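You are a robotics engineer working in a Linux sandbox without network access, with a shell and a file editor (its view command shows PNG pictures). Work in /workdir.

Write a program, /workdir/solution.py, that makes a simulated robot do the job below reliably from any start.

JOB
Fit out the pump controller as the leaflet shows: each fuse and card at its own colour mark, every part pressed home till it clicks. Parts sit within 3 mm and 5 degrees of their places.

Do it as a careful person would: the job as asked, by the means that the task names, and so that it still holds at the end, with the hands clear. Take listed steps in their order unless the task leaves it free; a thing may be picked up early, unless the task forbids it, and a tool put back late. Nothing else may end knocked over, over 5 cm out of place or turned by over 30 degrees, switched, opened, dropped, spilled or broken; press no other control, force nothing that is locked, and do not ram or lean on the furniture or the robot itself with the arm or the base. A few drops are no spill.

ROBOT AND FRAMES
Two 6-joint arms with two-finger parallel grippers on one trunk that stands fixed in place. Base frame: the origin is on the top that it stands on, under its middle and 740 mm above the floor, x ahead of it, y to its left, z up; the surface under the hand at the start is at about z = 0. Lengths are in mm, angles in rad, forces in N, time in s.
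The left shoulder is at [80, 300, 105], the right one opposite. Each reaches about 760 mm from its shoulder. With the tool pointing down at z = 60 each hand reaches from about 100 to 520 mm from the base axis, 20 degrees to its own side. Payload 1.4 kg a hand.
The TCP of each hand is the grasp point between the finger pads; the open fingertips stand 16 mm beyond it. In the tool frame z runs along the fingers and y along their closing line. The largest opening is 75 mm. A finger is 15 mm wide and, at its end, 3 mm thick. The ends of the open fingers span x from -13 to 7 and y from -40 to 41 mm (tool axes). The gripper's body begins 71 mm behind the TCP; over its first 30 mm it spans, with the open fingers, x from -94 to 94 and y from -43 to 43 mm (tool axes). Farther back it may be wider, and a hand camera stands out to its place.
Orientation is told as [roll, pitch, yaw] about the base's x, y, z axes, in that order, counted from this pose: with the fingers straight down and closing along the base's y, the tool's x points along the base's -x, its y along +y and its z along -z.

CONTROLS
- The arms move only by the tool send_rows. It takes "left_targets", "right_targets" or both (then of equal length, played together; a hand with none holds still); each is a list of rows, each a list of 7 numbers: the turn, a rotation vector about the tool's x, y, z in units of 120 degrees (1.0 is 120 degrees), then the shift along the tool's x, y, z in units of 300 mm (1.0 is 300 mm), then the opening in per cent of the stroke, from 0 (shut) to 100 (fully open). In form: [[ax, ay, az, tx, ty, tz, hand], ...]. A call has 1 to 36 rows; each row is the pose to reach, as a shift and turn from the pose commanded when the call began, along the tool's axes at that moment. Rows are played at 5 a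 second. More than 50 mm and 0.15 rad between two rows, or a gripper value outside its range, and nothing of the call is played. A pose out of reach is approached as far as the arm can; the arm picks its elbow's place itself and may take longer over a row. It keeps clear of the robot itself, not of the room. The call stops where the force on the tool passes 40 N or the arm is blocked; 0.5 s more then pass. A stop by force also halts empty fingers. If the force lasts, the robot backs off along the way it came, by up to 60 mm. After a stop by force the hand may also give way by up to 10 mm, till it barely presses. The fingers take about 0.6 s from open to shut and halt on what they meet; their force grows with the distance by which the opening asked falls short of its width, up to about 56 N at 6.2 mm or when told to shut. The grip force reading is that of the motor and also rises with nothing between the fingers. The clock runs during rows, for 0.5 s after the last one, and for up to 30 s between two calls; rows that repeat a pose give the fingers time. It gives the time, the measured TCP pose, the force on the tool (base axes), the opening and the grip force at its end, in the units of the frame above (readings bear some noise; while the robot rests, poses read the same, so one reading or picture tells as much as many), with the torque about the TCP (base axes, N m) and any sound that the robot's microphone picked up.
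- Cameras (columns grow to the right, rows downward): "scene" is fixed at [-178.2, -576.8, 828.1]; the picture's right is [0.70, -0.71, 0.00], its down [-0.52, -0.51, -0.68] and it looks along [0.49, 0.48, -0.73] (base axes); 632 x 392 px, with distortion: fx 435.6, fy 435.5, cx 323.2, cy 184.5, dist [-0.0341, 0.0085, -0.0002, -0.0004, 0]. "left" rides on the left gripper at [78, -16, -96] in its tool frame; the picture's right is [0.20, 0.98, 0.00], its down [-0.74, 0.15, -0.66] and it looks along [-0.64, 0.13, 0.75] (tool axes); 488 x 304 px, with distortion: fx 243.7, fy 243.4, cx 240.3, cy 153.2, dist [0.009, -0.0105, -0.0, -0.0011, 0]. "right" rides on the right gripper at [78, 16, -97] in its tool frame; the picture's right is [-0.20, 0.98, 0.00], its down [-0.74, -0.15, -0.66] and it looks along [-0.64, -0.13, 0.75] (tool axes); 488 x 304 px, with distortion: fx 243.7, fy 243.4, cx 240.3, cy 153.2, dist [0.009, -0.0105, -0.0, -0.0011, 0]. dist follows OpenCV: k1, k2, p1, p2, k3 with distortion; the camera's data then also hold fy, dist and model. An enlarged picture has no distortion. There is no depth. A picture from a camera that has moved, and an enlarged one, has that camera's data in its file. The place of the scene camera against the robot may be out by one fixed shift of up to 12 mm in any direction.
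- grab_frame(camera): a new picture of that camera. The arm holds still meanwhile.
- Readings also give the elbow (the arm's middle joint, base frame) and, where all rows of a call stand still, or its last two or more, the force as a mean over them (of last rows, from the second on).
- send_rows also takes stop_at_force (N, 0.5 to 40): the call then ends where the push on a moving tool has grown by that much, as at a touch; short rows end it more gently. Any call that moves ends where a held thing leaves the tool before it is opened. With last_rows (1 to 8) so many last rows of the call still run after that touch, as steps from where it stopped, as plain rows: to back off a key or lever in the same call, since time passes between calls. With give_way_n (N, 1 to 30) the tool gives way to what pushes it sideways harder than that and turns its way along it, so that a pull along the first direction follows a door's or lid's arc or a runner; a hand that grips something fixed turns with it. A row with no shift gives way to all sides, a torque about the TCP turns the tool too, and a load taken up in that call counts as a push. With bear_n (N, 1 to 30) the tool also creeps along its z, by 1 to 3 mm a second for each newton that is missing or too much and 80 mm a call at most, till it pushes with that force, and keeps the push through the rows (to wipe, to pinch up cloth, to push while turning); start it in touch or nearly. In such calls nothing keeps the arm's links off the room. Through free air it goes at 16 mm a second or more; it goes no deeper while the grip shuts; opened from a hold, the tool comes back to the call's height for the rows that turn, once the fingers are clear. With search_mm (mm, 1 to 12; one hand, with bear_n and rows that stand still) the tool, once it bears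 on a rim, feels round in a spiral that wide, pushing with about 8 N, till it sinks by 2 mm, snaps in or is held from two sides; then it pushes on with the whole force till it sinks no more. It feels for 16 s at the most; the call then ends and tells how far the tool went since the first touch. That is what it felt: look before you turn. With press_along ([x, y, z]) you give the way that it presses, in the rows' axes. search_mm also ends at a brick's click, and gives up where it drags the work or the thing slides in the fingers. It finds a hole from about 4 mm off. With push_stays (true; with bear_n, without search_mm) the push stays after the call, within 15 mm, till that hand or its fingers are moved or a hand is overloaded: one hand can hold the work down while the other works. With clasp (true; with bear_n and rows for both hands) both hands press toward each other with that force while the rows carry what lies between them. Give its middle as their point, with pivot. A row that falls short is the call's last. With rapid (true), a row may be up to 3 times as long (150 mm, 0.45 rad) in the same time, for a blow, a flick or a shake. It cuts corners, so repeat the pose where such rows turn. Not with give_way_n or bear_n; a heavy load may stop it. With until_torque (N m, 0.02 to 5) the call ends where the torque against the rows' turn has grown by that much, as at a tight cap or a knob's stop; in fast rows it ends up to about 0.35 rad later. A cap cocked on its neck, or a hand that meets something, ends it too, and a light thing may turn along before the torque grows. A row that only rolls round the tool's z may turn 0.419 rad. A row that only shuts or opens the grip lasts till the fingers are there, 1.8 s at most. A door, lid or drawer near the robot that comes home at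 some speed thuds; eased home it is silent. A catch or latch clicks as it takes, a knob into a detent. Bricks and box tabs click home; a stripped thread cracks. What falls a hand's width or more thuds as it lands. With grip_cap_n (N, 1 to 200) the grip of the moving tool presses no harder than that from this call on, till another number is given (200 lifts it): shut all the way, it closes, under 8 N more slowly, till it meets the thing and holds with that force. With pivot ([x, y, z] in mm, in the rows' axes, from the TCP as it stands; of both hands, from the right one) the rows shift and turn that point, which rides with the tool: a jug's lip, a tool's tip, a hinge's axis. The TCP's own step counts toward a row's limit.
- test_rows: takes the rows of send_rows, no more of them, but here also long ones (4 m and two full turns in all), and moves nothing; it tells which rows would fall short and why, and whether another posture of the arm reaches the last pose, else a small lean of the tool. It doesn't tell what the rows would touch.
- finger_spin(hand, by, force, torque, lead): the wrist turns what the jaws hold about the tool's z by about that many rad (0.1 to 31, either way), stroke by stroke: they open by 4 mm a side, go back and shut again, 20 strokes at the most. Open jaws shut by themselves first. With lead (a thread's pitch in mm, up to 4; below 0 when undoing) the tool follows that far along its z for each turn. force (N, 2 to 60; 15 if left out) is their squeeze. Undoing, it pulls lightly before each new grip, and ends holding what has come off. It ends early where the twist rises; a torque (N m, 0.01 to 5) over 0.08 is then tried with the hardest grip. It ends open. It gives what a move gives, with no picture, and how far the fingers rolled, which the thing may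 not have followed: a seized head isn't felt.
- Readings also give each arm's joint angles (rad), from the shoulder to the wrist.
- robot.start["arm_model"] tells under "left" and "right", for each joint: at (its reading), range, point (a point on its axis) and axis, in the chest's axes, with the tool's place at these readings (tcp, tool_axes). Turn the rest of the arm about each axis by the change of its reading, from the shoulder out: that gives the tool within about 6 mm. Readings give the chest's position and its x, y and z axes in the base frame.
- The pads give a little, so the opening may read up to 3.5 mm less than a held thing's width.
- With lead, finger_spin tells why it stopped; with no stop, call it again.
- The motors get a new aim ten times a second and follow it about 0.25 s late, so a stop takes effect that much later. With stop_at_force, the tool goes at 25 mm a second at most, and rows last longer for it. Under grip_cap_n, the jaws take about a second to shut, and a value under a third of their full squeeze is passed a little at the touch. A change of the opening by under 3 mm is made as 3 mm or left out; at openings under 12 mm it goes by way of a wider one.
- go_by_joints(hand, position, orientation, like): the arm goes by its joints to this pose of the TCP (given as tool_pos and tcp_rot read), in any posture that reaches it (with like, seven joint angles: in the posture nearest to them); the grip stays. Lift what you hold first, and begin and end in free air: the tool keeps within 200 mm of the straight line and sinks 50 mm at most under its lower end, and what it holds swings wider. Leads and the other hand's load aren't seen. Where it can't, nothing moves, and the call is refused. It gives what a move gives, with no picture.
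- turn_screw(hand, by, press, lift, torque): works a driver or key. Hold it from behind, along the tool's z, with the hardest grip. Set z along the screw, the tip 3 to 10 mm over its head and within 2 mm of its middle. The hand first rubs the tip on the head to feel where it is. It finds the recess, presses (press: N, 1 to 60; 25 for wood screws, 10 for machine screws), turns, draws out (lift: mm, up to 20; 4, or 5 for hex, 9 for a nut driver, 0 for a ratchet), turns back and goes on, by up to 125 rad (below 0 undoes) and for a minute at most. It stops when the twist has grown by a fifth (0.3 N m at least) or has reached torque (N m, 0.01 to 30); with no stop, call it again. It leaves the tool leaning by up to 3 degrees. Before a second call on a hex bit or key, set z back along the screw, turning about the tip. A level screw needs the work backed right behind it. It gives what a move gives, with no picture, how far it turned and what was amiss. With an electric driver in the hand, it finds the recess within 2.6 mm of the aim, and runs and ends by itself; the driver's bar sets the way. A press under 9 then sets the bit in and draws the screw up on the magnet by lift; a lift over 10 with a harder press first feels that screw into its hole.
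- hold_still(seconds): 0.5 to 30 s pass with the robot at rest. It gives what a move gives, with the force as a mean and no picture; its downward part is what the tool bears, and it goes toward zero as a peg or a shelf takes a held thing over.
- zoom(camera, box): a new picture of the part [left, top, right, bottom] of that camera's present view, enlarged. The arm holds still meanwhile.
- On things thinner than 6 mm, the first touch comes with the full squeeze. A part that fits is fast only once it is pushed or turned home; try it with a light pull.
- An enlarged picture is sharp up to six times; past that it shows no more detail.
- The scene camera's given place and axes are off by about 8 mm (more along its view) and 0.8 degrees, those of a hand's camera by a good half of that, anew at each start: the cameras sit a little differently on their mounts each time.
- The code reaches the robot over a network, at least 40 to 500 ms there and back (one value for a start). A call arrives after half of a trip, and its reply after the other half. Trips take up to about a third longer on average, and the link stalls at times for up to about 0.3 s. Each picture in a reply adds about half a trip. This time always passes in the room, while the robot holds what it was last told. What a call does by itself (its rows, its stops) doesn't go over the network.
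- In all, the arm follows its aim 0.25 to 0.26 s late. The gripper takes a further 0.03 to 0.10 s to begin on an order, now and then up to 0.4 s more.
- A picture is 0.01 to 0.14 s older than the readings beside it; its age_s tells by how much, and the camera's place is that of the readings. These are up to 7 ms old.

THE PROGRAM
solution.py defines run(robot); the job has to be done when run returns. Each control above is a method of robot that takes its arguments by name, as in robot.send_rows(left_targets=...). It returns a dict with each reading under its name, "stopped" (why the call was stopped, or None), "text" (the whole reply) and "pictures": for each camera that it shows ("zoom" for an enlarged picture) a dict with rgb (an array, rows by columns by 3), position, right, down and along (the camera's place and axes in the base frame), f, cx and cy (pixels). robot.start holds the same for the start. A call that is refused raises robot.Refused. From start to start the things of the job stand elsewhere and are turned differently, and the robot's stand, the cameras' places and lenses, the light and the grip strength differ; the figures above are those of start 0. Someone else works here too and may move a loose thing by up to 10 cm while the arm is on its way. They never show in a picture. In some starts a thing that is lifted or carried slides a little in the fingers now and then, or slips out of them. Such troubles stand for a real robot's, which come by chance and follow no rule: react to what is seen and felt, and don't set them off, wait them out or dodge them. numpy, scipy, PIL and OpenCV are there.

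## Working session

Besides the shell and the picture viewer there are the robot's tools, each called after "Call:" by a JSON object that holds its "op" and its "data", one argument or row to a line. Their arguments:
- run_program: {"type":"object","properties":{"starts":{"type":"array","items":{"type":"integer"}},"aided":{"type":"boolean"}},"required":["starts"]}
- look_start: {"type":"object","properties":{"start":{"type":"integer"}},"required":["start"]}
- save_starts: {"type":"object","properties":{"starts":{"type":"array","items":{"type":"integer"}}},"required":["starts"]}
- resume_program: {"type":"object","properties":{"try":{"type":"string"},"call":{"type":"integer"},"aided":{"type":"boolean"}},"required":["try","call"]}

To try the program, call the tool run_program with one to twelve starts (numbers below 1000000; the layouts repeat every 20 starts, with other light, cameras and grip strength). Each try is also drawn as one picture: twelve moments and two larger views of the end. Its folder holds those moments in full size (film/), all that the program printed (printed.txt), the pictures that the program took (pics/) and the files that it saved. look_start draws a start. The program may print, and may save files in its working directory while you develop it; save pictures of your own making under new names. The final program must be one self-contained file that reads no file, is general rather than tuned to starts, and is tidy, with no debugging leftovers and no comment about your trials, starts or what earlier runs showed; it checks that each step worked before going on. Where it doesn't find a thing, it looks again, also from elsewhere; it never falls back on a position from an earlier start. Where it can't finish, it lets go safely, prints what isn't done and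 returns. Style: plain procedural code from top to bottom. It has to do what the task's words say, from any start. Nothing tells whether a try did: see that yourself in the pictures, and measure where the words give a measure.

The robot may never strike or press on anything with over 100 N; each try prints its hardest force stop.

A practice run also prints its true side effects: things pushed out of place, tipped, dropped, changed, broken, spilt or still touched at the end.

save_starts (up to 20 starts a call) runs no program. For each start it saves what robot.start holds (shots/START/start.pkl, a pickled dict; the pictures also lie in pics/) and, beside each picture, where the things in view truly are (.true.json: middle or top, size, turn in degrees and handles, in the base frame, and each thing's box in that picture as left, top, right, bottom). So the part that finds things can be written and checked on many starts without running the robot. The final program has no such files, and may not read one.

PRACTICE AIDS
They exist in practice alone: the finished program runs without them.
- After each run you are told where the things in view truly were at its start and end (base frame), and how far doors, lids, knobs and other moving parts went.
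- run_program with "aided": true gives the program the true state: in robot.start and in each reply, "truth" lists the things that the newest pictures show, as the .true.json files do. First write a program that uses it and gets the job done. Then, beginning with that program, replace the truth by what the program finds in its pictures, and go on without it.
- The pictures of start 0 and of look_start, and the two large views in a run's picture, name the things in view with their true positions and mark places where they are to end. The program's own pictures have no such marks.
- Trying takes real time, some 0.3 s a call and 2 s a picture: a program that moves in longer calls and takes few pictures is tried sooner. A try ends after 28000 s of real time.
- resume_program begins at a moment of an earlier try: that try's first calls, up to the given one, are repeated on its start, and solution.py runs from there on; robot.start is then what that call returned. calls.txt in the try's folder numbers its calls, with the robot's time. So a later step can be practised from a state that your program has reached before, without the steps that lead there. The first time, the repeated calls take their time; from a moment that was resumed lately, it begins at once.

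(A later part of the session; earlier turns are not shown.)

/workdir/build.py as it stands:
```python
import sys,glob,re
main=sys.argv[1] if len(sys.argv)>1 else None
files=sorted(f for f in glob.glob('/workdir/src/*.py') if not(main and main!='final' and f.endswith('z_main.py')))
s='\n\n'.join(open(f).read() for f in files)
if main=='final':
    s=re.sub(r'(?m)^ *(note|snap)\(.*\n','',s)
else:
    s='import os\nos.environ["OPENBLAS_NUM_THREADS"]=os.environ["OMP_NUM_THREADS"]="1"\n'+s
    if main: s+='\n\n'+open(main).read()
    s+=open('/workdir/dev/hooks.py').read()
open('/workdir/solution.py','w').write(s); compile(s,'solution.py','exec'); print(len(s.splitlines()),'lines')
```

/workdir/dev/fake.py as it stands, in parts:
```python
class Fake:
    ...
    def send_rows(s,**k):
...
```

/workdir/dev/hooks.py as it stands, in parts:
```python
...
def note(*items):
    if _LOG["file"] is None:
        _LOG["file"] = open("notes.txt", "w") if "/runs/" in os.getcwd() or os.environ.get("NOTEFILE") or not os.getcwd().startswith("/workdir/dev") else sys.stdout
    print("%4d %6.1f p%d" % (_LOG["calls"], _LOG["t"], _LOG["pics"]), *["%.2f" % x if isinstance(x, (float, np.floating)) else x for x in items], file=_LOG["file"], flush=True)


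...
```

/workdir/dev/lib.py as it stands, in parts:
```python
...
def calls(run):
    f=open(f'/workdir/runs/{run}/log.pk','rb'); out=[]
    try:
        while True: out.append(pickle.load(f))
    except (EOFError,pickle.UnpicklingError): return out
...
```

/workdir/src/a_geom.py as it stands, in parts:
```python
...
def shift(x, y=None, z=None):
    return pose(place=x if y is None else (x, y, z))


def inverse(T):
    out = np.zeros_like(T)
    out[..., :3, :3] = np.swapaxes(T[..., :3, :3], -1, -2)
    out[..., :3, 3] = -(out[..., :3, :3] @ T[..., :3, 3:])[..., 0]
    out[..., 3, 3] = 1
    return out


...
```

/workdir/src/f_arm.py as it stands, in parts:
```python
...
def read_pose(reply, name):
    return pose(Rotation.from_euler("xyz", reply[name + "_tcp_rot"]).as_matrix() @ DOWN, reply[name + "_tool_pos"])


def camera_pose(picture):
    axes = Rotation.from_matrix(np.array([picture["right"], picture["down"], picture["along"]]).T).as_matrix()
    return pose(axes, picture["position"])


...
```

```bash
cd /workdir/dev && cat > t.py <<'E'
from lib import *
C=calls('012_start7'); foot=shift(60,300,0)
last=None
for i,(name,k,r) in enumerate(C[1:],1):
    if 46<=i<=64 or 98<=i<=104:
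        cam=r['pictures']['zoom']['position'] if name=='zoom' else None
        if 'left_tool_pos' in r: T=read_pose(r,'left'); cam=(T@inverse(read_pose(C[0],'left'))@camera_pose(C[0]['pictures']['left']))[:3,3]
        print(i,name,[x for x in k if 'targ' in x or x=='camera'],r.get('time_s'),r.get('left_tool_pos'),r.get('left_tcp_rot'),np.round(cam,1),r.get('left_joint angles'))
E
python t.py | cut -c1-220
```

```text
46 zoom ['camera'] None None None [151.2 335.6 156.7] None
47 send_rows ['left_targets'] 104.9 [291.1, -17.5, 69.1] [0.026, 0.08, -0.005] [221.6 -36.2 170.9] [0.841, 0.677, 0.0, 1.157, 1.381, 1.529, 0.833]
48 send_rows ['left_targets'] 106.1 [292.7, -19.7, 60.6] [0.025, 0.082, -0.009] [223.3 -38.1 162.6] [0.841, 0.693, 0.0, 1.164, 1.358, 1.527, 0.829]
49 zoom ['camera'] None None None [223.1 -38.2 162.7] None
50 zoom ['camera'] None None None [223.1 -38.2 162.7] None
51 send_rows ['left_targets'] 108.6 [290.4, -19.0, 54.7] [0.019, 0.042, -0.007] [217.  -36.9 154. ] [0.853, 0.649, 0.0, 1.25, 1.283, 1.552, 0.845]
52 send_rows ['left_targets'] 110.5 [290.3, -20.6, 56.9] [0.014, 0.031, -0.012] [215.8 -37.6 155.4] [0.859, 0.644, 0.0, 1.248, 1.281, 1.557, 0.845]
53 send_rows ['left_targets'] 112.4 [290.5, -19.4, 55.3] [0.019, 0.035, -0.005] [216.5 -37.4 154. ] [0.857, 0.646, 0.0, 1.251, 1.281, 1.559, 0.85]
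54 send_rows ['left_targets'] 114.2 [290.1, -19.4, 56.4] [0.023, 0.033, -0.004] [215.9 -37.9 154.9] [0.859, 0.646, 0.0, 1.25, 1.286, 1.56, 0.855]
55 send_rows ['left_targets'] 132.1 [289.0, -19.8, 48.0] [0.012, 0.049, 0.002] [216.5 -37.7 147.9] [0.853, 0.651, 0.0, 1.278, 1.257, 1.541, 0.855]
56 send_rows ['left_targets'] 133.1 [288.5, -18.8, 50.0] [0.005, 0.051, 0.005] [216.3 -36.2 150.2] [0.85, 0.641, 0.0, 1.285, 1.255, 1.536, 0.853]
57 send_rows ['left_targets'] 135.3 [289.8, -19.2, 63.3] [0.007, 0.051, 0.007] [217.6 -37.  163.4] [0.848, 0.641, 0.0, 1.23, 1.309, 1.538, 0.853]
58 send_rows ['left_targets'] 136.5 [290.5, -19.9, 61.1] [0.021, 0.033, -0.007] [216.2 -38.  159.7] [0.859, 0.646, 0.0, 1.229, 1.304, 1.56, 0.85]
59 zoom ['camera'] None None None [215.8 -37.8 160. ] None
60 zoom ['camera'] None None None [215.8 -37.8 160. ] None
61 send_rows ['left_targets'] 139.0 [291.7, -18.8, 54.9] [0.026, 0.021, -0.007] [216.3 -37.4 152.5] [0.859, 0.644, 0.0, 1.253, 1.278, 1.573, 0.85]
62 send_rows ['left_targets'] 140.8 [292.6, -19.8, 56.4] [0.023, 0.024, 0.005] [217.7 -39.  154.2] [0.857, 0.646, 0.0, 1.246, 1.283, 1.567, 0.86]
63 send_rows ['left_targets'] 142.7 [291.7, -20.9, 57.3] [0.018, 0.014, -0.011] [215.5 -38.4 154.5] [0.862, 0.641, 0.0, 1.251, 1.274, 1.571, 0.852]
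64 send_rows ['left_targets'] 144.5 [290.8, -20.0, 55.9] [0.018, 0.031, 0.0] [216.5 -38.3 154.4] [0.857, 0.646, 0.0, 1.251, 1.279, 1.559, 0.855]
98 send_rows ['left_targets'] 257.6 [292.2, -18.7, 97.3] [0.003, 0.019, -0.002] [216.7 -35.4 195.1] [0.852, 0.621, 0.0, 1.124, 1.412, 1.559, 0.85]
99 zoom ['camera'] None None None [216.4 -35.4 195.2] None
100 send_rows ['right_targets'] 260.0 [292.2, -18.8, 97.3] [0.002, 0.019, -0.002] [216.7 -35.4 195.1] [0.852, 0.621, 0.0, 1.124, 1.412, 1.559, 0.85]
101 zoom ['camera'] None None None [ 281.6 -236.9  224. ] None
102 send_rows ['left_targets'] 264.4 [198.3, 344.3, 122.9] [0.01, -0.068, 0.299] [123.5 302.9 213.7] [-0.298, -0.384, 0.0, 2.133, 1.325, 1.581, 0.0]
103 send_rows ['right_targets'] 269.0 [198.4, 344.2, 122.9] [0.01, -0.068, 0.299] [123.6 302.8 213.7] [-0.297, -0.384, 0.0, 2.133, 1.325, 1.581, 0.0]
104 zoom ['camera'] None None None [ 297.  -318.7  160.3] None
```

```bash
cd /workdir && cat > dev/x5.py <<'E'
def run(robot):
    def go(points, **k):
        r = robot.send_rows(left_targets=[list(np.r_[np.array(p[3:] if len(p) > 3 else (0, 0, 0)) / 120, np.array(p[:3]) / 300, 30]) for p in points], **k)
        return r
    def P(r): return np.r_[r["left_tool_pos"], np.array(r["left_tcp_rot"]) * 1e3]
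    go([(0, 0, 5), (0, 0, 10), (0, 0, 10)])
    z = (0, 0, 0)
    k = np.arange(1, 17); fade = (1 - k / 16)[:, None]
    patterns = {
        "still": [z] * 3,
        "updown": [(0, 0, -d) for d in (8, 8, 6, 4, 2, 0)],
        "updown+still": [(0, 0, -d) for d in (8, 8, 6, 4, 2, 0, 0, 0, 0, 0)],
        "slow": [(0, 0, -d) for d in (8, 8, 7, 6, 5, 4, 3, 2.5, 2, 1.5, 1, .6, .3, 0)],
        "fast": [(0, 0, -d) for d in (8, 8, 0)],
        "diag": [(-d * .5, -d * .5, -d) for d in (8, 8, 6, 4, 2, 0)],
        "big": [(-d * .5, -d * .5, -d, d * .2, d * .2, d * .2) for d in (16, 16, 12, 8, 4, 2, 0)],
        "degauss": list(fade * (-1.0) ** k[:, None] * np.array([3, 3, 4, 1, 1, 1])),
        "tiny": [(0, 0, -d) for d in (1, 1, 0)]}
    for name, rows in patterns.items():
        go(rows); out = np.array([P(go(rows)) for _ in range(8)])
        note(name, "mean", out.mean(0), "sd", out.std(0, ddof=1))
    for axis in range(3):
        for sign in (1, -1):
            out = np.array([P(go([np.eye(3)[axis] * .4 * sign])) for _ in range(10)])
            note("micro", axis, sign, out[:, axis] - out[0, axis], "other sd", np.diff(out, axis=0).std(0))
E
python build.py dev/x5.py
```

```text
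1597 lines
```

Call:
{"op": "run_program", "data": {
  "starts": [0,1]
}}

```text
start 0: the program ran to its end; ended at 234 s after 142 calls; force stops 0; side effects: none; picture: runs/014_start0/film.png
truly, at the start (base frame, mm): converter module middle [414.0, 306.0, 18.0], turned -90.0 degrees; wireless module middle [191.0, 338.0, 8.0], turned -109.0 degrees; processor module middle [478.0, 197.0, 17.0], turned 114.0 degrees; finned cooler middle [264.0, 321.0, 19.0], turned -26.0 degrees; red blade fuse middle [302.0, -351.0, 11.0], turned 149.0 degrees; yellow blade fuse middle [328.0, -273.0, 11.0], turned -149.0 degrees; blue blade fuse middle [340.0, -499.0, 3.0], turned 14.0 degrees; green blade fuse middle [231.0, -302.0, 11.0], turned -62.0 degrees; terminal plug middle [192.0, -439.0, 7.0], turned -166.0 degrees; terminal plug middle [232.0, -476.0, 7.0], turned 9.0 degrees; terminal plug middle [239.0, -390.0, 15.0], turned 2.0 degrees; cube relay middle [462.0, -44.0, 21.0], turned -114.0 degrees; cube relay middle [467.0, -291.0, 21.0], turned 122.0 degrees; cube relay middle [369.0, -270.0, 21.0], turned -110.0 degrees; cube relay middle [395.0, -408.0, 29.0], turned -90.0 degrees; red output card middle [283.0, 163.0, 18.0], turned -126.0 degrees
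truly, at the end (base frame, mm): converter module middle [414.0, 306.0, 18.0], turned -90.0 degrees; wireless module middle [191.0, 338.0, 8.0], turned -109.0 degrees; processor module middle [478.0, 197.0, 17.0], turned 114.0 degrees; finned cooler middle [264.0, 321.0, 19.0], turned -26.0 degrees; red blade fuse middle [302.0, -351.0, 11.0], turned 149.0 degrees; yellow blade fuse middle [328.0, -273.0, 11.0], turned -149.0 degrees; blue blade fuse middle [340.0, -499.0, 3.0], turned 14.0 degrees; green blade fuse middle [231.0, -302.0, 11.0], turned -62.0 degrees; terminal plug middle [192.0, -439.0, 7.0], turned -166.0 degrees; terminal plug middle [232.0, -476.0, 7.0], turned 9.0 degrees; terminal plug middle [239.0, -390.0, 15.0], turned 2.0 degrees; cube relay middle [462.0, -44.0, 21.0], turned -114.0 degrees; cube relay middle [467.0, -291.0, 21.0], turned 122.0 degrees; cube relay middle [369.0, -270.0, 21.0], turned -110.0 degrees; cube relay middle [395.0, -408.0, 29.0], turned -90.0 degrees; red output card middle [283.0, 163.0, 18.0], turned -126.0 degrees

start 1: the program ran to its end; ended at 218 s after 142 calls; force stops 0; side effects: none; picture: runs/014_start1/film.png
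truly, at the start (base frame, mm): converter module middle [406.0, 418.0, 18.0], turned 123.0 degrees; processor module middle [522.0, 337.0, 17.0], turned -175.0 degrees; finned cooler middle [136.0, 421.0, 11.0], turned 1.0 degrees; red blade fuse middle [325.0, -254.0, 20.0], turned -90.0 degrees; yellow blade fuse middle [361.0, -134.0, 11.0], turned -35.0 degrees; blue blade fuse middle [280.0, -273.0, 11.0], turned 47.0 degrees; green blade fuse middle [347.0, -189.0, 11.0], turned -78.0 degrees; terminal plug middle [189.0, -169.0, 7.0], turned 139.0 degrees; terminal plug middle [277.0, -373.0, 7.0], turned -103.0 degrees; terminal plug middle [178.0, -357.0, 7.0], turned 28.0 degrees; terminal plug middle [332.0, -368.0, 7.0], turned -61.0 degrees; cube relay middle [475.0, -162.0, 21.0], turned 111.0 degrees; cube relay middle [395.0, -198.0, 29.0], turned -90.0 degrees; cube relay middle [480.0, -216.0, 21.0], turned 149.0 degrees; cube relay middle [395.0, -308.0, 29.0], turned -90.0 degrees; red output card middle [297.0, 295.0, 12.0], turned -80.0 degrees
truly, at the end (base frame, mm): converter module middle [406.0, 418.0, 18.0], turned 123.0 degrees; processor module middle [522.0, 337.0, 17.0], turned -175.0 degrees; finned cooler middle [136.0, 421.0, 11.0], turned 1.0 degrees; red blade fuse middle [325.0, -254.0, 20.0], turned -90.0 degrees; yellow blade fuse middle [361.0, -134.0, 11.0], turned -35.0 degrees; blue blade fuse middle [280.0, -273.0, 11.0], turned 47.0 degrees; green blade fuse middle [347.0, -189.0, 11.0], turned -78.0 degrees; terminal plug middle [189.0, -169.0, 7.0], turned 139.0 degrees; terminal plug middle [277.0, -373.0, 7.0], turned -103.0 degrees; terminal plug middle [178.0, -357.0, 7.0], turned 28.0 degrees; terminal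 plug middle [332.0, -368.0, 7.0], turned -61.0 degrees; cube relay middle [475.0, -162.0, 21.0], turned 111.0 degrees; cube relay middle [395.0, -198.0, 29.0], turned -90.0 degrees; cube relay middle [480.0, -216.0, 21.0], turned 149.0 degrees; cube relay middle [395.0, -308.0, 29.0], turned -90.0 degrees; red output card middle [297.0, 295.0, 12.0], turned -80.0 degrees
```

```bash
cd /workdir; cut -c15- runs/014_start*/notes.txt; grep -h -A12 Traceback runs/013_start{5,8,7,27,4}/notes.txt | grep -v "\^\^" | cut -c1-140 | tail -32; grep -h STOPPED runs/013_start18/notes.txt | grep -v "as much\|sank" | head -5 | cut -c1-250
```

```text
 still mean [398.85 296.78 107.76  -5.    15.    -2.  ] sd [0.05 0.05 0.05 0.   0.   0.  ]
 updown mean [399.28 296.81 108.44  -5.88  15.    -2.5 ] sd [0.47 0.48 0.28 0.35 1.85 0.53]
 updown+still mean [398.9  297.02 107.99  -5.12  15.38  -3.  ] sd [0.53 0.25 0.62 0.35 2.13 0.53]
 slow mean [398.81 297.02 108.68  -5.    14.75  -2.62] sd [0.48 0.17 0.8  0.   2.38 0.74]
 fast mean [398.39 296.64 108.2   -5.    15.5   -3.38] sd [0.49 0.46 1.06 0.   2.56 1.3 ]
 diag mean [398.99 295.7  106.09  -5.    20.5   -2.38] sd [0.45 0.37 0.3  0.   1.41 0.92]
 big mean [399.31 296.42 106.33  -7.38  21.12  -3.5 ] sd [0.36 0.49 0.48 3.02 2.7  2.78]
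 degauss mean [398.93 296.73 107.06  -5.5   15.62   0.25] sd [0.45 0.24 0.37 1.69 1.85 1.28]
 tiny mean [398.73 297.11 107.38  -3.    16.5   -2.  ] sd [0.14 0.32 0.32 0.   0.53 1.07]
 micro 0 1 [ 0.   0.  -1.2 -1.2 -1.2 -1.2 -1.9 -2.1 -2.2 -3.3] other sd [0.47 0.36 0.39 0.   1.13 0.94]
 micro 0 -1 [0.  0.2 0.  0.3 1.1 2.2 2.2 2.2 2.9 3.4] other sd [0.4  0.33 0.46 0.31 1.31 1.2 ]
 micro 1 1 [ 0.   0.   0.   0.  -0.2  1.2  1.   2.   2.   2. ] other sd [0.21 0.54 0.36 0.   0.94 0.47]
 micro 1 -1 [ 0.  -0.2 -0.2 -0.2 -0.9 -0.9 -0.9 -1.5 -1.8 -1.8] other sd [0.18 0.26 0.12 0.31 0.94 0.63]
 micro 2 1 [ 0.   0.2  0.2 -0.4 -0.4 -1.4 -1.4 -1.4 -2.8 -2.8] other sd [0.18 0.11 0.53 0.31 1.33 0.47]
 micro 2 -1 [0.  0.  0.1 1.  1.1 1.  1.2 1.8 1.8 1.8] other sd [0.12 0.3  0.31 0.   1.13 1.13]
 cpu 0.62 wall 298.35 MB 86.84
 still mean [397.06 296.88 103.18  -3.    24.    -2.  ] sd [0.05 0.05 0.05 0.   0.   0.  ]
 updown mean [396.93 296.89 103.38  -3.75  25.    -2.75] sd [0.58 0.27 0.51 0.46 2.07 0.89]
 updown+still mean [396.59 296.96 102.9   -3.88  25.5   -2.5 ] sd [0.29 0.31 0.43 0.35 0.93 0.53]
 slow mean [396.68 297.12 103.4   -3.88  24.88  -3.75] sd [0.13 0.15 0.37 0.35 0.64 0.46]
 fast mean [396.78 297.01 103.35  -3.25  24.25  -2.62] sd [0.47 0.56 0.71 0.46 1.75 1.6 ]
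 diag mean [396.67 296.09 101.65  -3.62  31.5   -2.12] sd [0.27 0.25 0.58 0.52 1.31 0.35]
 big mean [396.79 296.61 100.99  -7.5   31.62  -4.75] sd [0.51 0.51 0.34 2.   1.92 2.19]
 degauss mean [396.59 297.11 102.48  -3.62  25.88  -1.25] sd [0.24 0.35 0.68 1.41 1.13 1.83]
 tiny mean [397.03 297.16 103.35  -3.5   25.5   -2.  ] sd [0.43 0.16 0.6  0.53 1.77 0.  ]
 micro 0 1 [ 0.   0.  -1.3 -1.3 -2.3 -2.3 -2.5 -2.5 -4.  -4.1] other sd [0.59 0.13 0.5  0.   0.83 0.42]
 micro 0 -1 [0.  0.4 0.7 1.2 1.4 2.2 3.  3.  3.8 3.8] other sd [0.31 0.15 0.4  0.31 1.29 0.63]
 micro 1 1 [ 0.  -0.1  0.6  1.1  1.   1.   2.3  2.3  2.6  2.4] other sd [0.29 0.46 0.29 0.   0.74 0.83]
 micro 1 -1 [ 0.   0.1 -0.3 -0.3 -0.2 -0.8 -0.8 -1.1 -1.3 -2.2] other sd [0.19 0.32 0.07 0.   0.94 0.63]
 micro 2 1 [ 0.   0.1 -0.6 -0.8 -0.8 -0.8 -2.3 -2.3 -2.3 -2.3] other sd [0.17 0.17 0.49 0.31 1.47 0.  ]
 micro 2 -1 [ 0.  -0.1 -0.1  0.1  0.1  0.2  0.2  0.2  0.2  1. ] other sd [0.12 0.15 0.26 0.31 0.63 0.94]
 cpu 0.67 wall 278.37 MB 86.53
--
 145  330.9 p27 Traceback (most recent call last):
  File "solution.py", line 1626, in run
    try: try_part(job, name[0], np.array(c) - (330, ym, 0), None)
  File "solution.py", line 1595, in try_part
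    steal_up(job, arm, target @ inverse(arm["in_hand"]), -EZ, 9, 1, apply(arm["in_hand"], -length * EZ)); where("hover")
  File "solution.py", line 1136, in steal_up
    send(job, arm, inverse(forward(arm["q"])) @ forward(goal - run * np.array(SHARES)[:, None]))
  File "solution.py", line 1069, in send
    reply = job["robot"].send_rows(**{arm["name"] + "_targets": rows.tolist()}, **options)
  File "solution.py", line 1650, in call
--
  40   70.6 p17 Traceback (most recent call last):
  File "solution.py", line 1626, in run
    try: try_part(job, name[0], np.array(c) - (330, ym, 0), None)
  File "solution.py", line 1595, in try_part
    steal_up(job, arm, target @ inverse(arm["in_hand"]), -EZ, 9, 1, apply(arm["in_hand"], -length * EZ)); where("hover")
  File "solution.py", line 1136, in steal_up
    send(job, arm, inverse(forward(arm["q"])) @ forward(goal - run * np.array(SHARES)[:, None]))
  File "solution.py", line 1069, in send
    reply = job["robot"].send_rows(**{arm["name"] + "_targets": rows.tolist()}, **options)
  File "solution.py", line 1650, in call
--
  26   47.4 p13 Traceback (most recent call last):
  File "solution.py", line 1626, in run
    try: try_part(job, name[0], np.array(c) - (330, ym, 0), None)
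  File "solution.py", line 1544, in try_part
    fit = identify([view], name, P)[0]; part["T"] = fit["T"]; note("found", name, fit["colour"], fit["support"], fit["T"][2, :3])
  File "solution.py", line 668, in identify
    fits = [refine(views, model, T, True) for _, T in rough_poses(views[0], name, place, count)]
  File "solution.py", line 541, in rough_poses
    model, camera = MODELS[name], view["camera"]
```

```bash
cd /workdir/dev && grep -v " fix \| mount " ../runs/013_start27/notes.txt | head -14 | cut -c1-200; grep -v " fix \| mount " ../runs/013_start8/notes.txt | grep -A9 "found relay" | cut -c1-200;  grep -v " fix \| mount " ../runs/013_start18/notes.txt | grep -A12 "found relay" | cut -c1-200; cat > t.py <<'E'
from lib import *
C=calls('013_start18')
for i,(name,k,r) in enumerate(C[1:],1):
    if name=='send_rows' and 143<=i<=152: print(i,len(k.get('right_targets',[])),r['right_tool_pos'],r['right_joint angles'],r['text'].split('[0.0, 0.0, 1.0]]')[-1][:300])
E
python t.py
```

```text
  24   47.7 p12 ymat -50
  26   49.9 p13 found wireless 0.87 0.51 [-0.03 -0.02  1.  ]
  26   49.9 p13 grasp left 0.52 25.00 0.47 [ 9.8  0.  16.6] [0. 1. 0.] [ 0.  0. -1.]
  28   54.5 p14 again 1.38 0.63 1.82 2.61
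  30   58.4 p14 steal [-0.36 -0.    0.06  0.89  0.85 -0.99] [ 2.85 -7.03 -0.24  2.71 -4.25  3.94]
  31   60.1 p14 steal [-0.23  0.07 -0.17 -0.76  0.71  1.03] [-4.17  4.38  2.02 -8.54 -3.6  -7.12]
  32   61.5 p14 at grasp [ 0.   -0.   -0.    0.18  0.16 -0.4 ]
  33   62.7 p14 shut 23.90 52.10
  35   64.7 p15 in hand 0.62 358 [ 0.25 -0.96  0.03] [ 0.08  0.37 -0.01] 1.23 [1.01 1.21 0.69 0.53 0.19 0.87]
  39   68.9 p17 in hand 0.59 363 [0.12 0.04 0.11] [ 0.19 -0.07 -0.29] 2.06 [1.02 1.09 0.69 0.45 0.18 0.68]
  40   70.6 p17 Traceback (most recent call last):
  File "solution.py", line 1626, in run
    try: try_part(job, name[0], np.array(c) - (330, ym, 0), None)
         ~~~~~~~~^^^^^^^^^^^^^^^^^^^^^^^^^^^^^^^^^^^^^^^^^^^^^^^^
 133  315.4 p23 found relay 2.34 0.55 [ 0.03 -0.1  -0.99]
 133  315.4 p23 grasp right 1.45 25.50 0.96 [ 0.   -2.33 17.12] [-1. -0. -0.] [ 0.  0. -1.]
 135  324.1 p24 again 2.46 0.51 0.79 1.47
 137  327.8 p24 steal [-0.08  0.19 -0.04 -1.2  -0.54 -0.69] [ 5.04  3.73 -6.99  5.12  3.16  4.4 ]
 138  329.7 p24 steal [-0.08  0.08  0.19 -0.21  1.17  0.72] [ 1.6  -1.57  5.22 -2.1   1.18  4.96]
 139  331.8 p24 at grasp [ 0.01  0.   -0.01 -0.86 -1.19 -0.84]
 140  333.1 p24 shut 25.00 55.30
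 142  335.1 p25 in hand 0.55 234 [0.98 1.78 0.18] [-1.51  0.42  0.59] 2.30 [0.87 0.71 0.86 0.5  0.36 0.66]
 145  338.0 p27 in hand 0.51 233 [ 0.51 -0.09  0.3 ] [-0.04 -0.16  0.04] 2.11 [0.8  0.76 0.88 0.43 0.32 0.6 ]
 146  339.8 p27 Traceback (most recent call last):
 135  317.6 p23 found relay 2.19 0.48 [ 0.04  0.04 -1.  ]
 135  317.6 p23 grasp right 1.45 25.50 0.96 [ 0.   -2.33 17.12] [-1. -0. -0.] [ 0.  0. -1.]
 137  321.6 p24 again 2.18 0.48 0.51 1.66
 139  325.3 p24 steal [ 0.06 -0.02  0.25 -0.26 -0.35 -0.94] [ 0.77  0.11 -4.04  2.94 -0.45  5.16]
 140  327.3 p24 steal [-0.34  0.09  0.08  0.26  0.43  0.49] [ 0.41  4.5  -3.67  4.8   2.61  1.86]
 141  329.4 p24 at grasp [ 0.01  0.   -0.    0.02 -0.16 -0.24]
 142  330.7 p24 shut 25.10 50.40
 144  332.8 p25 in hand 0.51 251 [-0.01  1.77 -0.17] [-1.39 -0.12  1.05] 2.60 [0.83 0.81 0.86 0.52 0.31 0.72]
 147  338.1 p27 in hand 0.49 232 [ 0.06 -0.14  0.14] [-0.09 -0.03 -0.  ] 1.55 [0.78 0.77 0.86 0.46 0.29 0.68]
 149  341.3 p27 steal [ 0.56  1.08  0.58  9.8  -3.09 -6.98] [-17.36  -9.16 -11.15  20.7   21.55  -7.26]
 149  341.3 p27 hover rot [-1.07 -0.54 -0.67] pos [  2.61 -10.48  21.62]
 150  342.2 p27 touch rot [-1.08 -0.6  -0.61] pos [ 2.83 -9.88 21.32] [1.1, -5.4, -1.3] 25.10 None None 
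 151  354.9 p27 WIGGLE relay 2 rot [-1.08 -0.77 -0.5 ] pos [ 3.5  -9.48 21.53] [1.0, -4.1, -1.1] 25.10 None None 
143 7 [393.2, -403.4, 71.0] [-0.176, 0.297, 0.0, 1.698, 1.171, 1.573, -1.728] 
145 20 [383.7, -183.0, 73.1] [0.454, 0.368, 0.0, 1.593, 1.187, 1.559, -1.082] 
148 3 [383.8, -183.0, 73.1] [0.454, 0.368, 0.0, 1.593, 1.187, 1.559, -1.082] 
149 6 [385.2, -178.8, 73.1] [0.463, 0.367, 0.0, 1.592, 1.176, 1.557, -1.082] 
150 6 [385.4, -178.2, 72.8] [0.464, 0.368, 0.0, 1.592, 1.175, 1.557, -1.082] 
151 2 [386.0, -177.8, 73.0] [0.464, 0.368, 0.0, 1.592, 1.173, 1.557, -1.084] 
152 5 [386.1, -177.8, 73.0] [0.464, 0.368, 0.0, 1.592, 1.173, 1.557, -1.084] 
```

```bash
cd /workdir; wc -l src/*.py dev/*.py; cat build.py
```

```text
    62 src/a_geom.py
    87 src/b_kit.py
   265 src/c_vision.py
    63 src/d_parts.py
   244 src/e_find.py
   146 src/f_arm.py
   173 src/g_space.py
    88 src/h_move.py
   289 src/i_look.py
    75 src/j_grasp.py
   114 dev/base.py
    32 dev/bundle.py
    50 dev/bundle2.py
    13 dev/fake.py
    55 dev/fingfit.py
    18 dev/fitparts.py
    58 dev/hooks.py
    36 dev/kin1.py
    14 dev/kitfit.py
    26 dev/kitfit2.py
    18 dev/kitfit3.py
    28 dev/kitfit4.py
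    34 dev/lib.py
    15 dev/loc0.py
    22 dev/loc1.py
    78 dev/model0.py
    15 dev/ortho.py
    38 dev/parts0.py
    60 dev/pv.py
     4 dev/t.py
    21 dev/tone0.py
    18 dev/vis.py
    19 dev/wig.py
    27 dev/x1.py
    97 dev/x2.py
   120 dev/x3.py
   113 dev/x4.py
    25 dev/x5.py
  2660 total
import sys,glob,re
main=sys.argv[1] if len(sys.argv)>1 else None
files=sorted(f for f in glob.glob('/workdir/src/*.py') if not(main and main!='final' and f.endswith('z_main.py')))
s='\n\n'.join(open(f).read() for f in files)
if main=='final':
    s=re.sub(r'(?m)^ *(note|snap)\(.*\n','',s)
else:
    s='import os\nos.environ["OPENBLAS_NUM_THREADS"]=os.environ["OMP_NUM_THREADS"]="1"\n'+s
    if main: s+='\n\n'+open(main).read()
    s+=open('/workdir/dev/hooks.py').read()
open('/workdir/solution.py','w').write(s); compile(s,'solution.py','exec'); print(len(s.splitlines()),'lines')
```

```bash
cd /workdir; cat src/a_geom.py src/b_kit.py
```

```text
import functools
import itertools
import math

import cv2
import numpy as np
from scipy.spatial.transform import Rotation

EX, EY, EZ = np.eye(3)
DOWN = np.diag([-1.0, 1.0, -1.0])
DEG = np.pi / 180


# ---------------------------------------------------------------- rigid motions

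def turn(vector):
    return cv2.Rodrigues(np.asarray(vector, float))[0]


def turn_vector(matrix):
    return Rotation.from_matrix(matrix[..., :3, :3]).as_rotvec()


def pose(rotation=np.eye(3), place=(0, 0, 0)):
    T = np.eye(4)
    T[:3, :3] = rotation
    T[:3, 3] = place
    return T


def shift(x, y=None, z=None):
    return pose(place=x if y is None else (x, y, z))


def inverse(T):
    out = np.zeros_like(T)
    out[..., :3, :3] = np.swapaxes(T[..., :3, :3], -1, -2)
    out[..., :3, 3] = -(out[..., :3, :3] @ T[..., :3, 3:])[..., 0]
    out[..., 3, 3] = 1
    return out


def apply(T, points):
    return points @ np.swapaxes(T[..., :3, :3], -1, -2) + (T[:3, 3] if T.ndim == 2 else T[..., None, :3, 3])


def about(point, vector):
    R = turn(vector)
    return pose(R, point - R @ point)


def unit(v):
    return v / (np.linalg.norm(v, axis=-1, keepdims=True) + 1e-12)


def gap(A, B, point=np.zeros(3)):
    """Distance (mm) at a body point and angle (degrees) between two poses."""
    return np.linalg.norm(apply(A, point) - apply(B, point)), np.linalg.norm(turn_vector(inverse(A) @ B)) / DEG


def some(table, chosen):
    return {key: column[chosen] for key, column in table.items()}
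# ---------------------------------------------------------------- the kit, as boxes
# The kit's frame has its origin on the bench under the backplane's middle; x points away from the robot.

COLOURS = {
    "table": (.58, .58, .58), "mat": (.41, .50, .57), "pcb": (.17, .27, .40), "pink": (.78, .58, .62),
    "black": (.19, .20, .21), "hole": (.08, .08, .08), "grey": (.48, .49, .51), "steel": (.62, .62, .62),
    "white": (.80, .80, .78), "green": (.26, .55, .26), "red": (.75, .18, .16), "yellow": (.78, .62, .15),
    "blue": (.16, .33, .66), "card": (.15, .38, .22), "gold": (.65, .50, .20), "purple": (.42, .14, .38),
    "orange": (.80, .42, .15), "maroon": (.32, .22, .23), "brass": (.50, .38, .12), "pit": (.12, .22, .12),
    "metal": (.62, .62, .62), "print": (.22, .23, .24), "hidden": (.15, .15, .15)}
ALBEDO = np.array(list(COLOURS.values()), np.float32)
TABLE, MAT, HIDDEN = 0, 1, len(COLOURS) - 1
FICKLE = np.isin(list(COLOURS), ("metal", "gold", "print"))
BENCH = (-300, -660), (240, 600)
MAT_TOP, BOARD_TOP = 8.0, 21.3


def block(colour, x, y, long_x, long_y, bottom, top):
    return [(colour, (x - long_x / 2, y - long_y / 2, bottom), (x + long_x / 2, y + long_y / 2, top))]


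def paint(colour, x, y, long_x, long_y, z):
    return block(colour, x, y, long_x, long_y, z, z + 0.03)


def frame(colour, x, y, long_x, long_y, wall, bottom, top, corner=0):
    rows = []
    for side in (-1, 1):
        rows += block(colour, x + side * (long_x - wall) / 2, y, wall, long_y - 2 * corner, bottom, top)
        rows += block(colour, x, y + side * (long_y - wall) / 2, long_x - 2 * corner, wall, bottom, top)
    return rows


HOLES = {
    "card": [(0, 8.5, 2.25, 30.65), (0, -17, 2.25, 13.65)],
    "converter": [(x, 11, 1.65, 1.65) for x in (-5, 5)] + [(x, -11, 1.65, 1.65) for x in (-8, 0, 8)],
    "relay": [(8.4, 0, 1.5, 7), (0, 8.4, 7, 1.5), (0, -8.4, 7, 1.5), (-7, 0, 7, 1.5)],
    "fuse": [(0, y, 1.5, 5.8) for y in (-4.6, 4.6)],
    "processor": [(x, (8.5 - i) * 2.54, 1.43, 1.43) for x, n in ((14, 16), (-14, 18)) for i in range(n)],
    "wireless": [((i - 4.5) * 2.54, y, 1.43, 1.43) for y, n in ((9.5, 10), (-9.5, 8)) for i in range(n)],
    "cooler": [(0, y, 3.65, 3.65) for y in (-15.5, 15.5)]}
FUSE_COLOURS, CARD_COLOURS = ("red", "yellow", "blue", "green"), ("red", "white", "yellow")
CHANNELS = [-14 - 36 * i for i in range(4)]
# Sockets and holders: kind, middle of the top face, size.
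SOCKETS = ([("wireless", (-50, 32, 30), (30, 25)), ("converter", (54, 30, 30), (25, 32)),
            ("processor", (-50, 98, 30), (33, 52))]
           + [("fuse", (2, y, 30), (11, 24)) for y in CHANNELS]
           + [("plug", (-50, y, 31.1), (10.9, 23.1)) for y in CHANNELS]
           + [("relay", (54, y, 34.1), (29.3, 29.3)) for y in CHANNELS]
           + [("card", (x, 98, 31.1), (9, 59.7)) for x in (66, 35, 4)])
HOLDERS = ([("converter", (116.5, 321.9, 17), (28.1, 35.1)), ("processor", (52.6, 321.9, 17), (36.1, 55.1)),
            ("cooler", (-9.3, 321.9, 15), (25.1, 41.1)), ("wireless", (-73.2, 321.9, 17), (33.1, 28.1))]
           + [("card", (x, 221.9, 17.9), (12.2, 63.2)) for x in (66.7, 0.8, -65.1)]
           + [(kind, (x, y, top), size) for y in (-191.8, -247.8, -303.8, -357.8) for kind, x, top, size in
              (("relay", 64.7, 20.9, (32.2, 32.2)), ("fuse", -5.2, 16.9, (14.1, 27.1)), ("plug", -67.1, 17.9, (13.8, 26.1)))])
PRINTED_FRAMES = [(116.3, 321.8, 37.2, 49.2), (52.5, 321.8, 45.1, 69.4), (-9.4, 321.8, 35.3, 53.2), (-73.2, 321.8, 45.3, 41.2),
                  (0.6, 221.9, 161, 81.4), (64.5, -274.9, 47.2, 207.2), (-5.3, -274.9, 31.3, 207.2), (-68.2, -274.9, 33.2, 207.2)]


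def socket_rows(kind, place, size, bottom, colour, hole_colour):
    x, y, top = place
    if kind == "plug":
        return frame(colour, x, y, *size, (size[0] - 7.03) / 2, bottom, top)
    rows = block(colour, x, y, *size, bottom, top)
    for dx, dy, long_x, long_y in HOLES[kind]:
        rows += paint(hole_colour, x + dx, y + dy, long_x, long_y, top)
    return rows


def kit_rows():
    rows = block("black", 44.4, 0, 327.6, 768, 0, 7.9) + paint("mat", 44.4, 0, 327.6, 768, 7.94)
    rows += frame("yellow", 44.4, 0, 321.2, 761, 1.8, MAT_TOP, MAT_TOP + 0.03, 5)
    for printed in PRINTED_FRAMES:
        rows += frame("white", *printed, 1.3, MAT_TOP, MAT_TOP + 0.03, 3)
    for a, b in itertools.product((-1, 1), repeat=2):
        rows += block("white", a * 96 - 0.2, b * 147.9, 4.6, 21, MAT_TOP, 12.4)
        rows += block("white", a * 87.85 - 0.2, b * 156.1, 21, 4.6, MAT_TOP, 12.4)
    for holder in HOLDERS:
        rows += socket_rows(*holder, MAT_TOP, "pink", "maroon")
    rows += block("steel", -0.2, 0, 185.1, 305.3, MAT_TOP, 13.4) + block("pcb", -0.1, 0, 169.9, 290, 19.7, BOARD_TOP)
    for socket in SOCKETS:
        rows += socket_rows(*socket, BOARD_TOP, {"relay": "grey", "plug": "green"}.get(socket[0], "black"), "hole")
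    for colour, y in zip(FUSE_COLOURS, CHANNELS):
        rows += paint(colour, -7.05, y, 4.2, 22.2, BOARD_TOP) + paint("black", -27.7, y, 4.5, 7.5, BOARD_TOP)
    for colour, x in zip(CARD_COLOURS, (66, 35, 4)):
        rows += paint(colour, x, 134.5, 9.3, 7.25, BOARD_TOP)
    return rows + paint("black", -11.7, 34, 7.1, 14.4, BOARD_TOP) + block("hidden", 4, 34, 8, 19, BOARD_TOP, 33)
```

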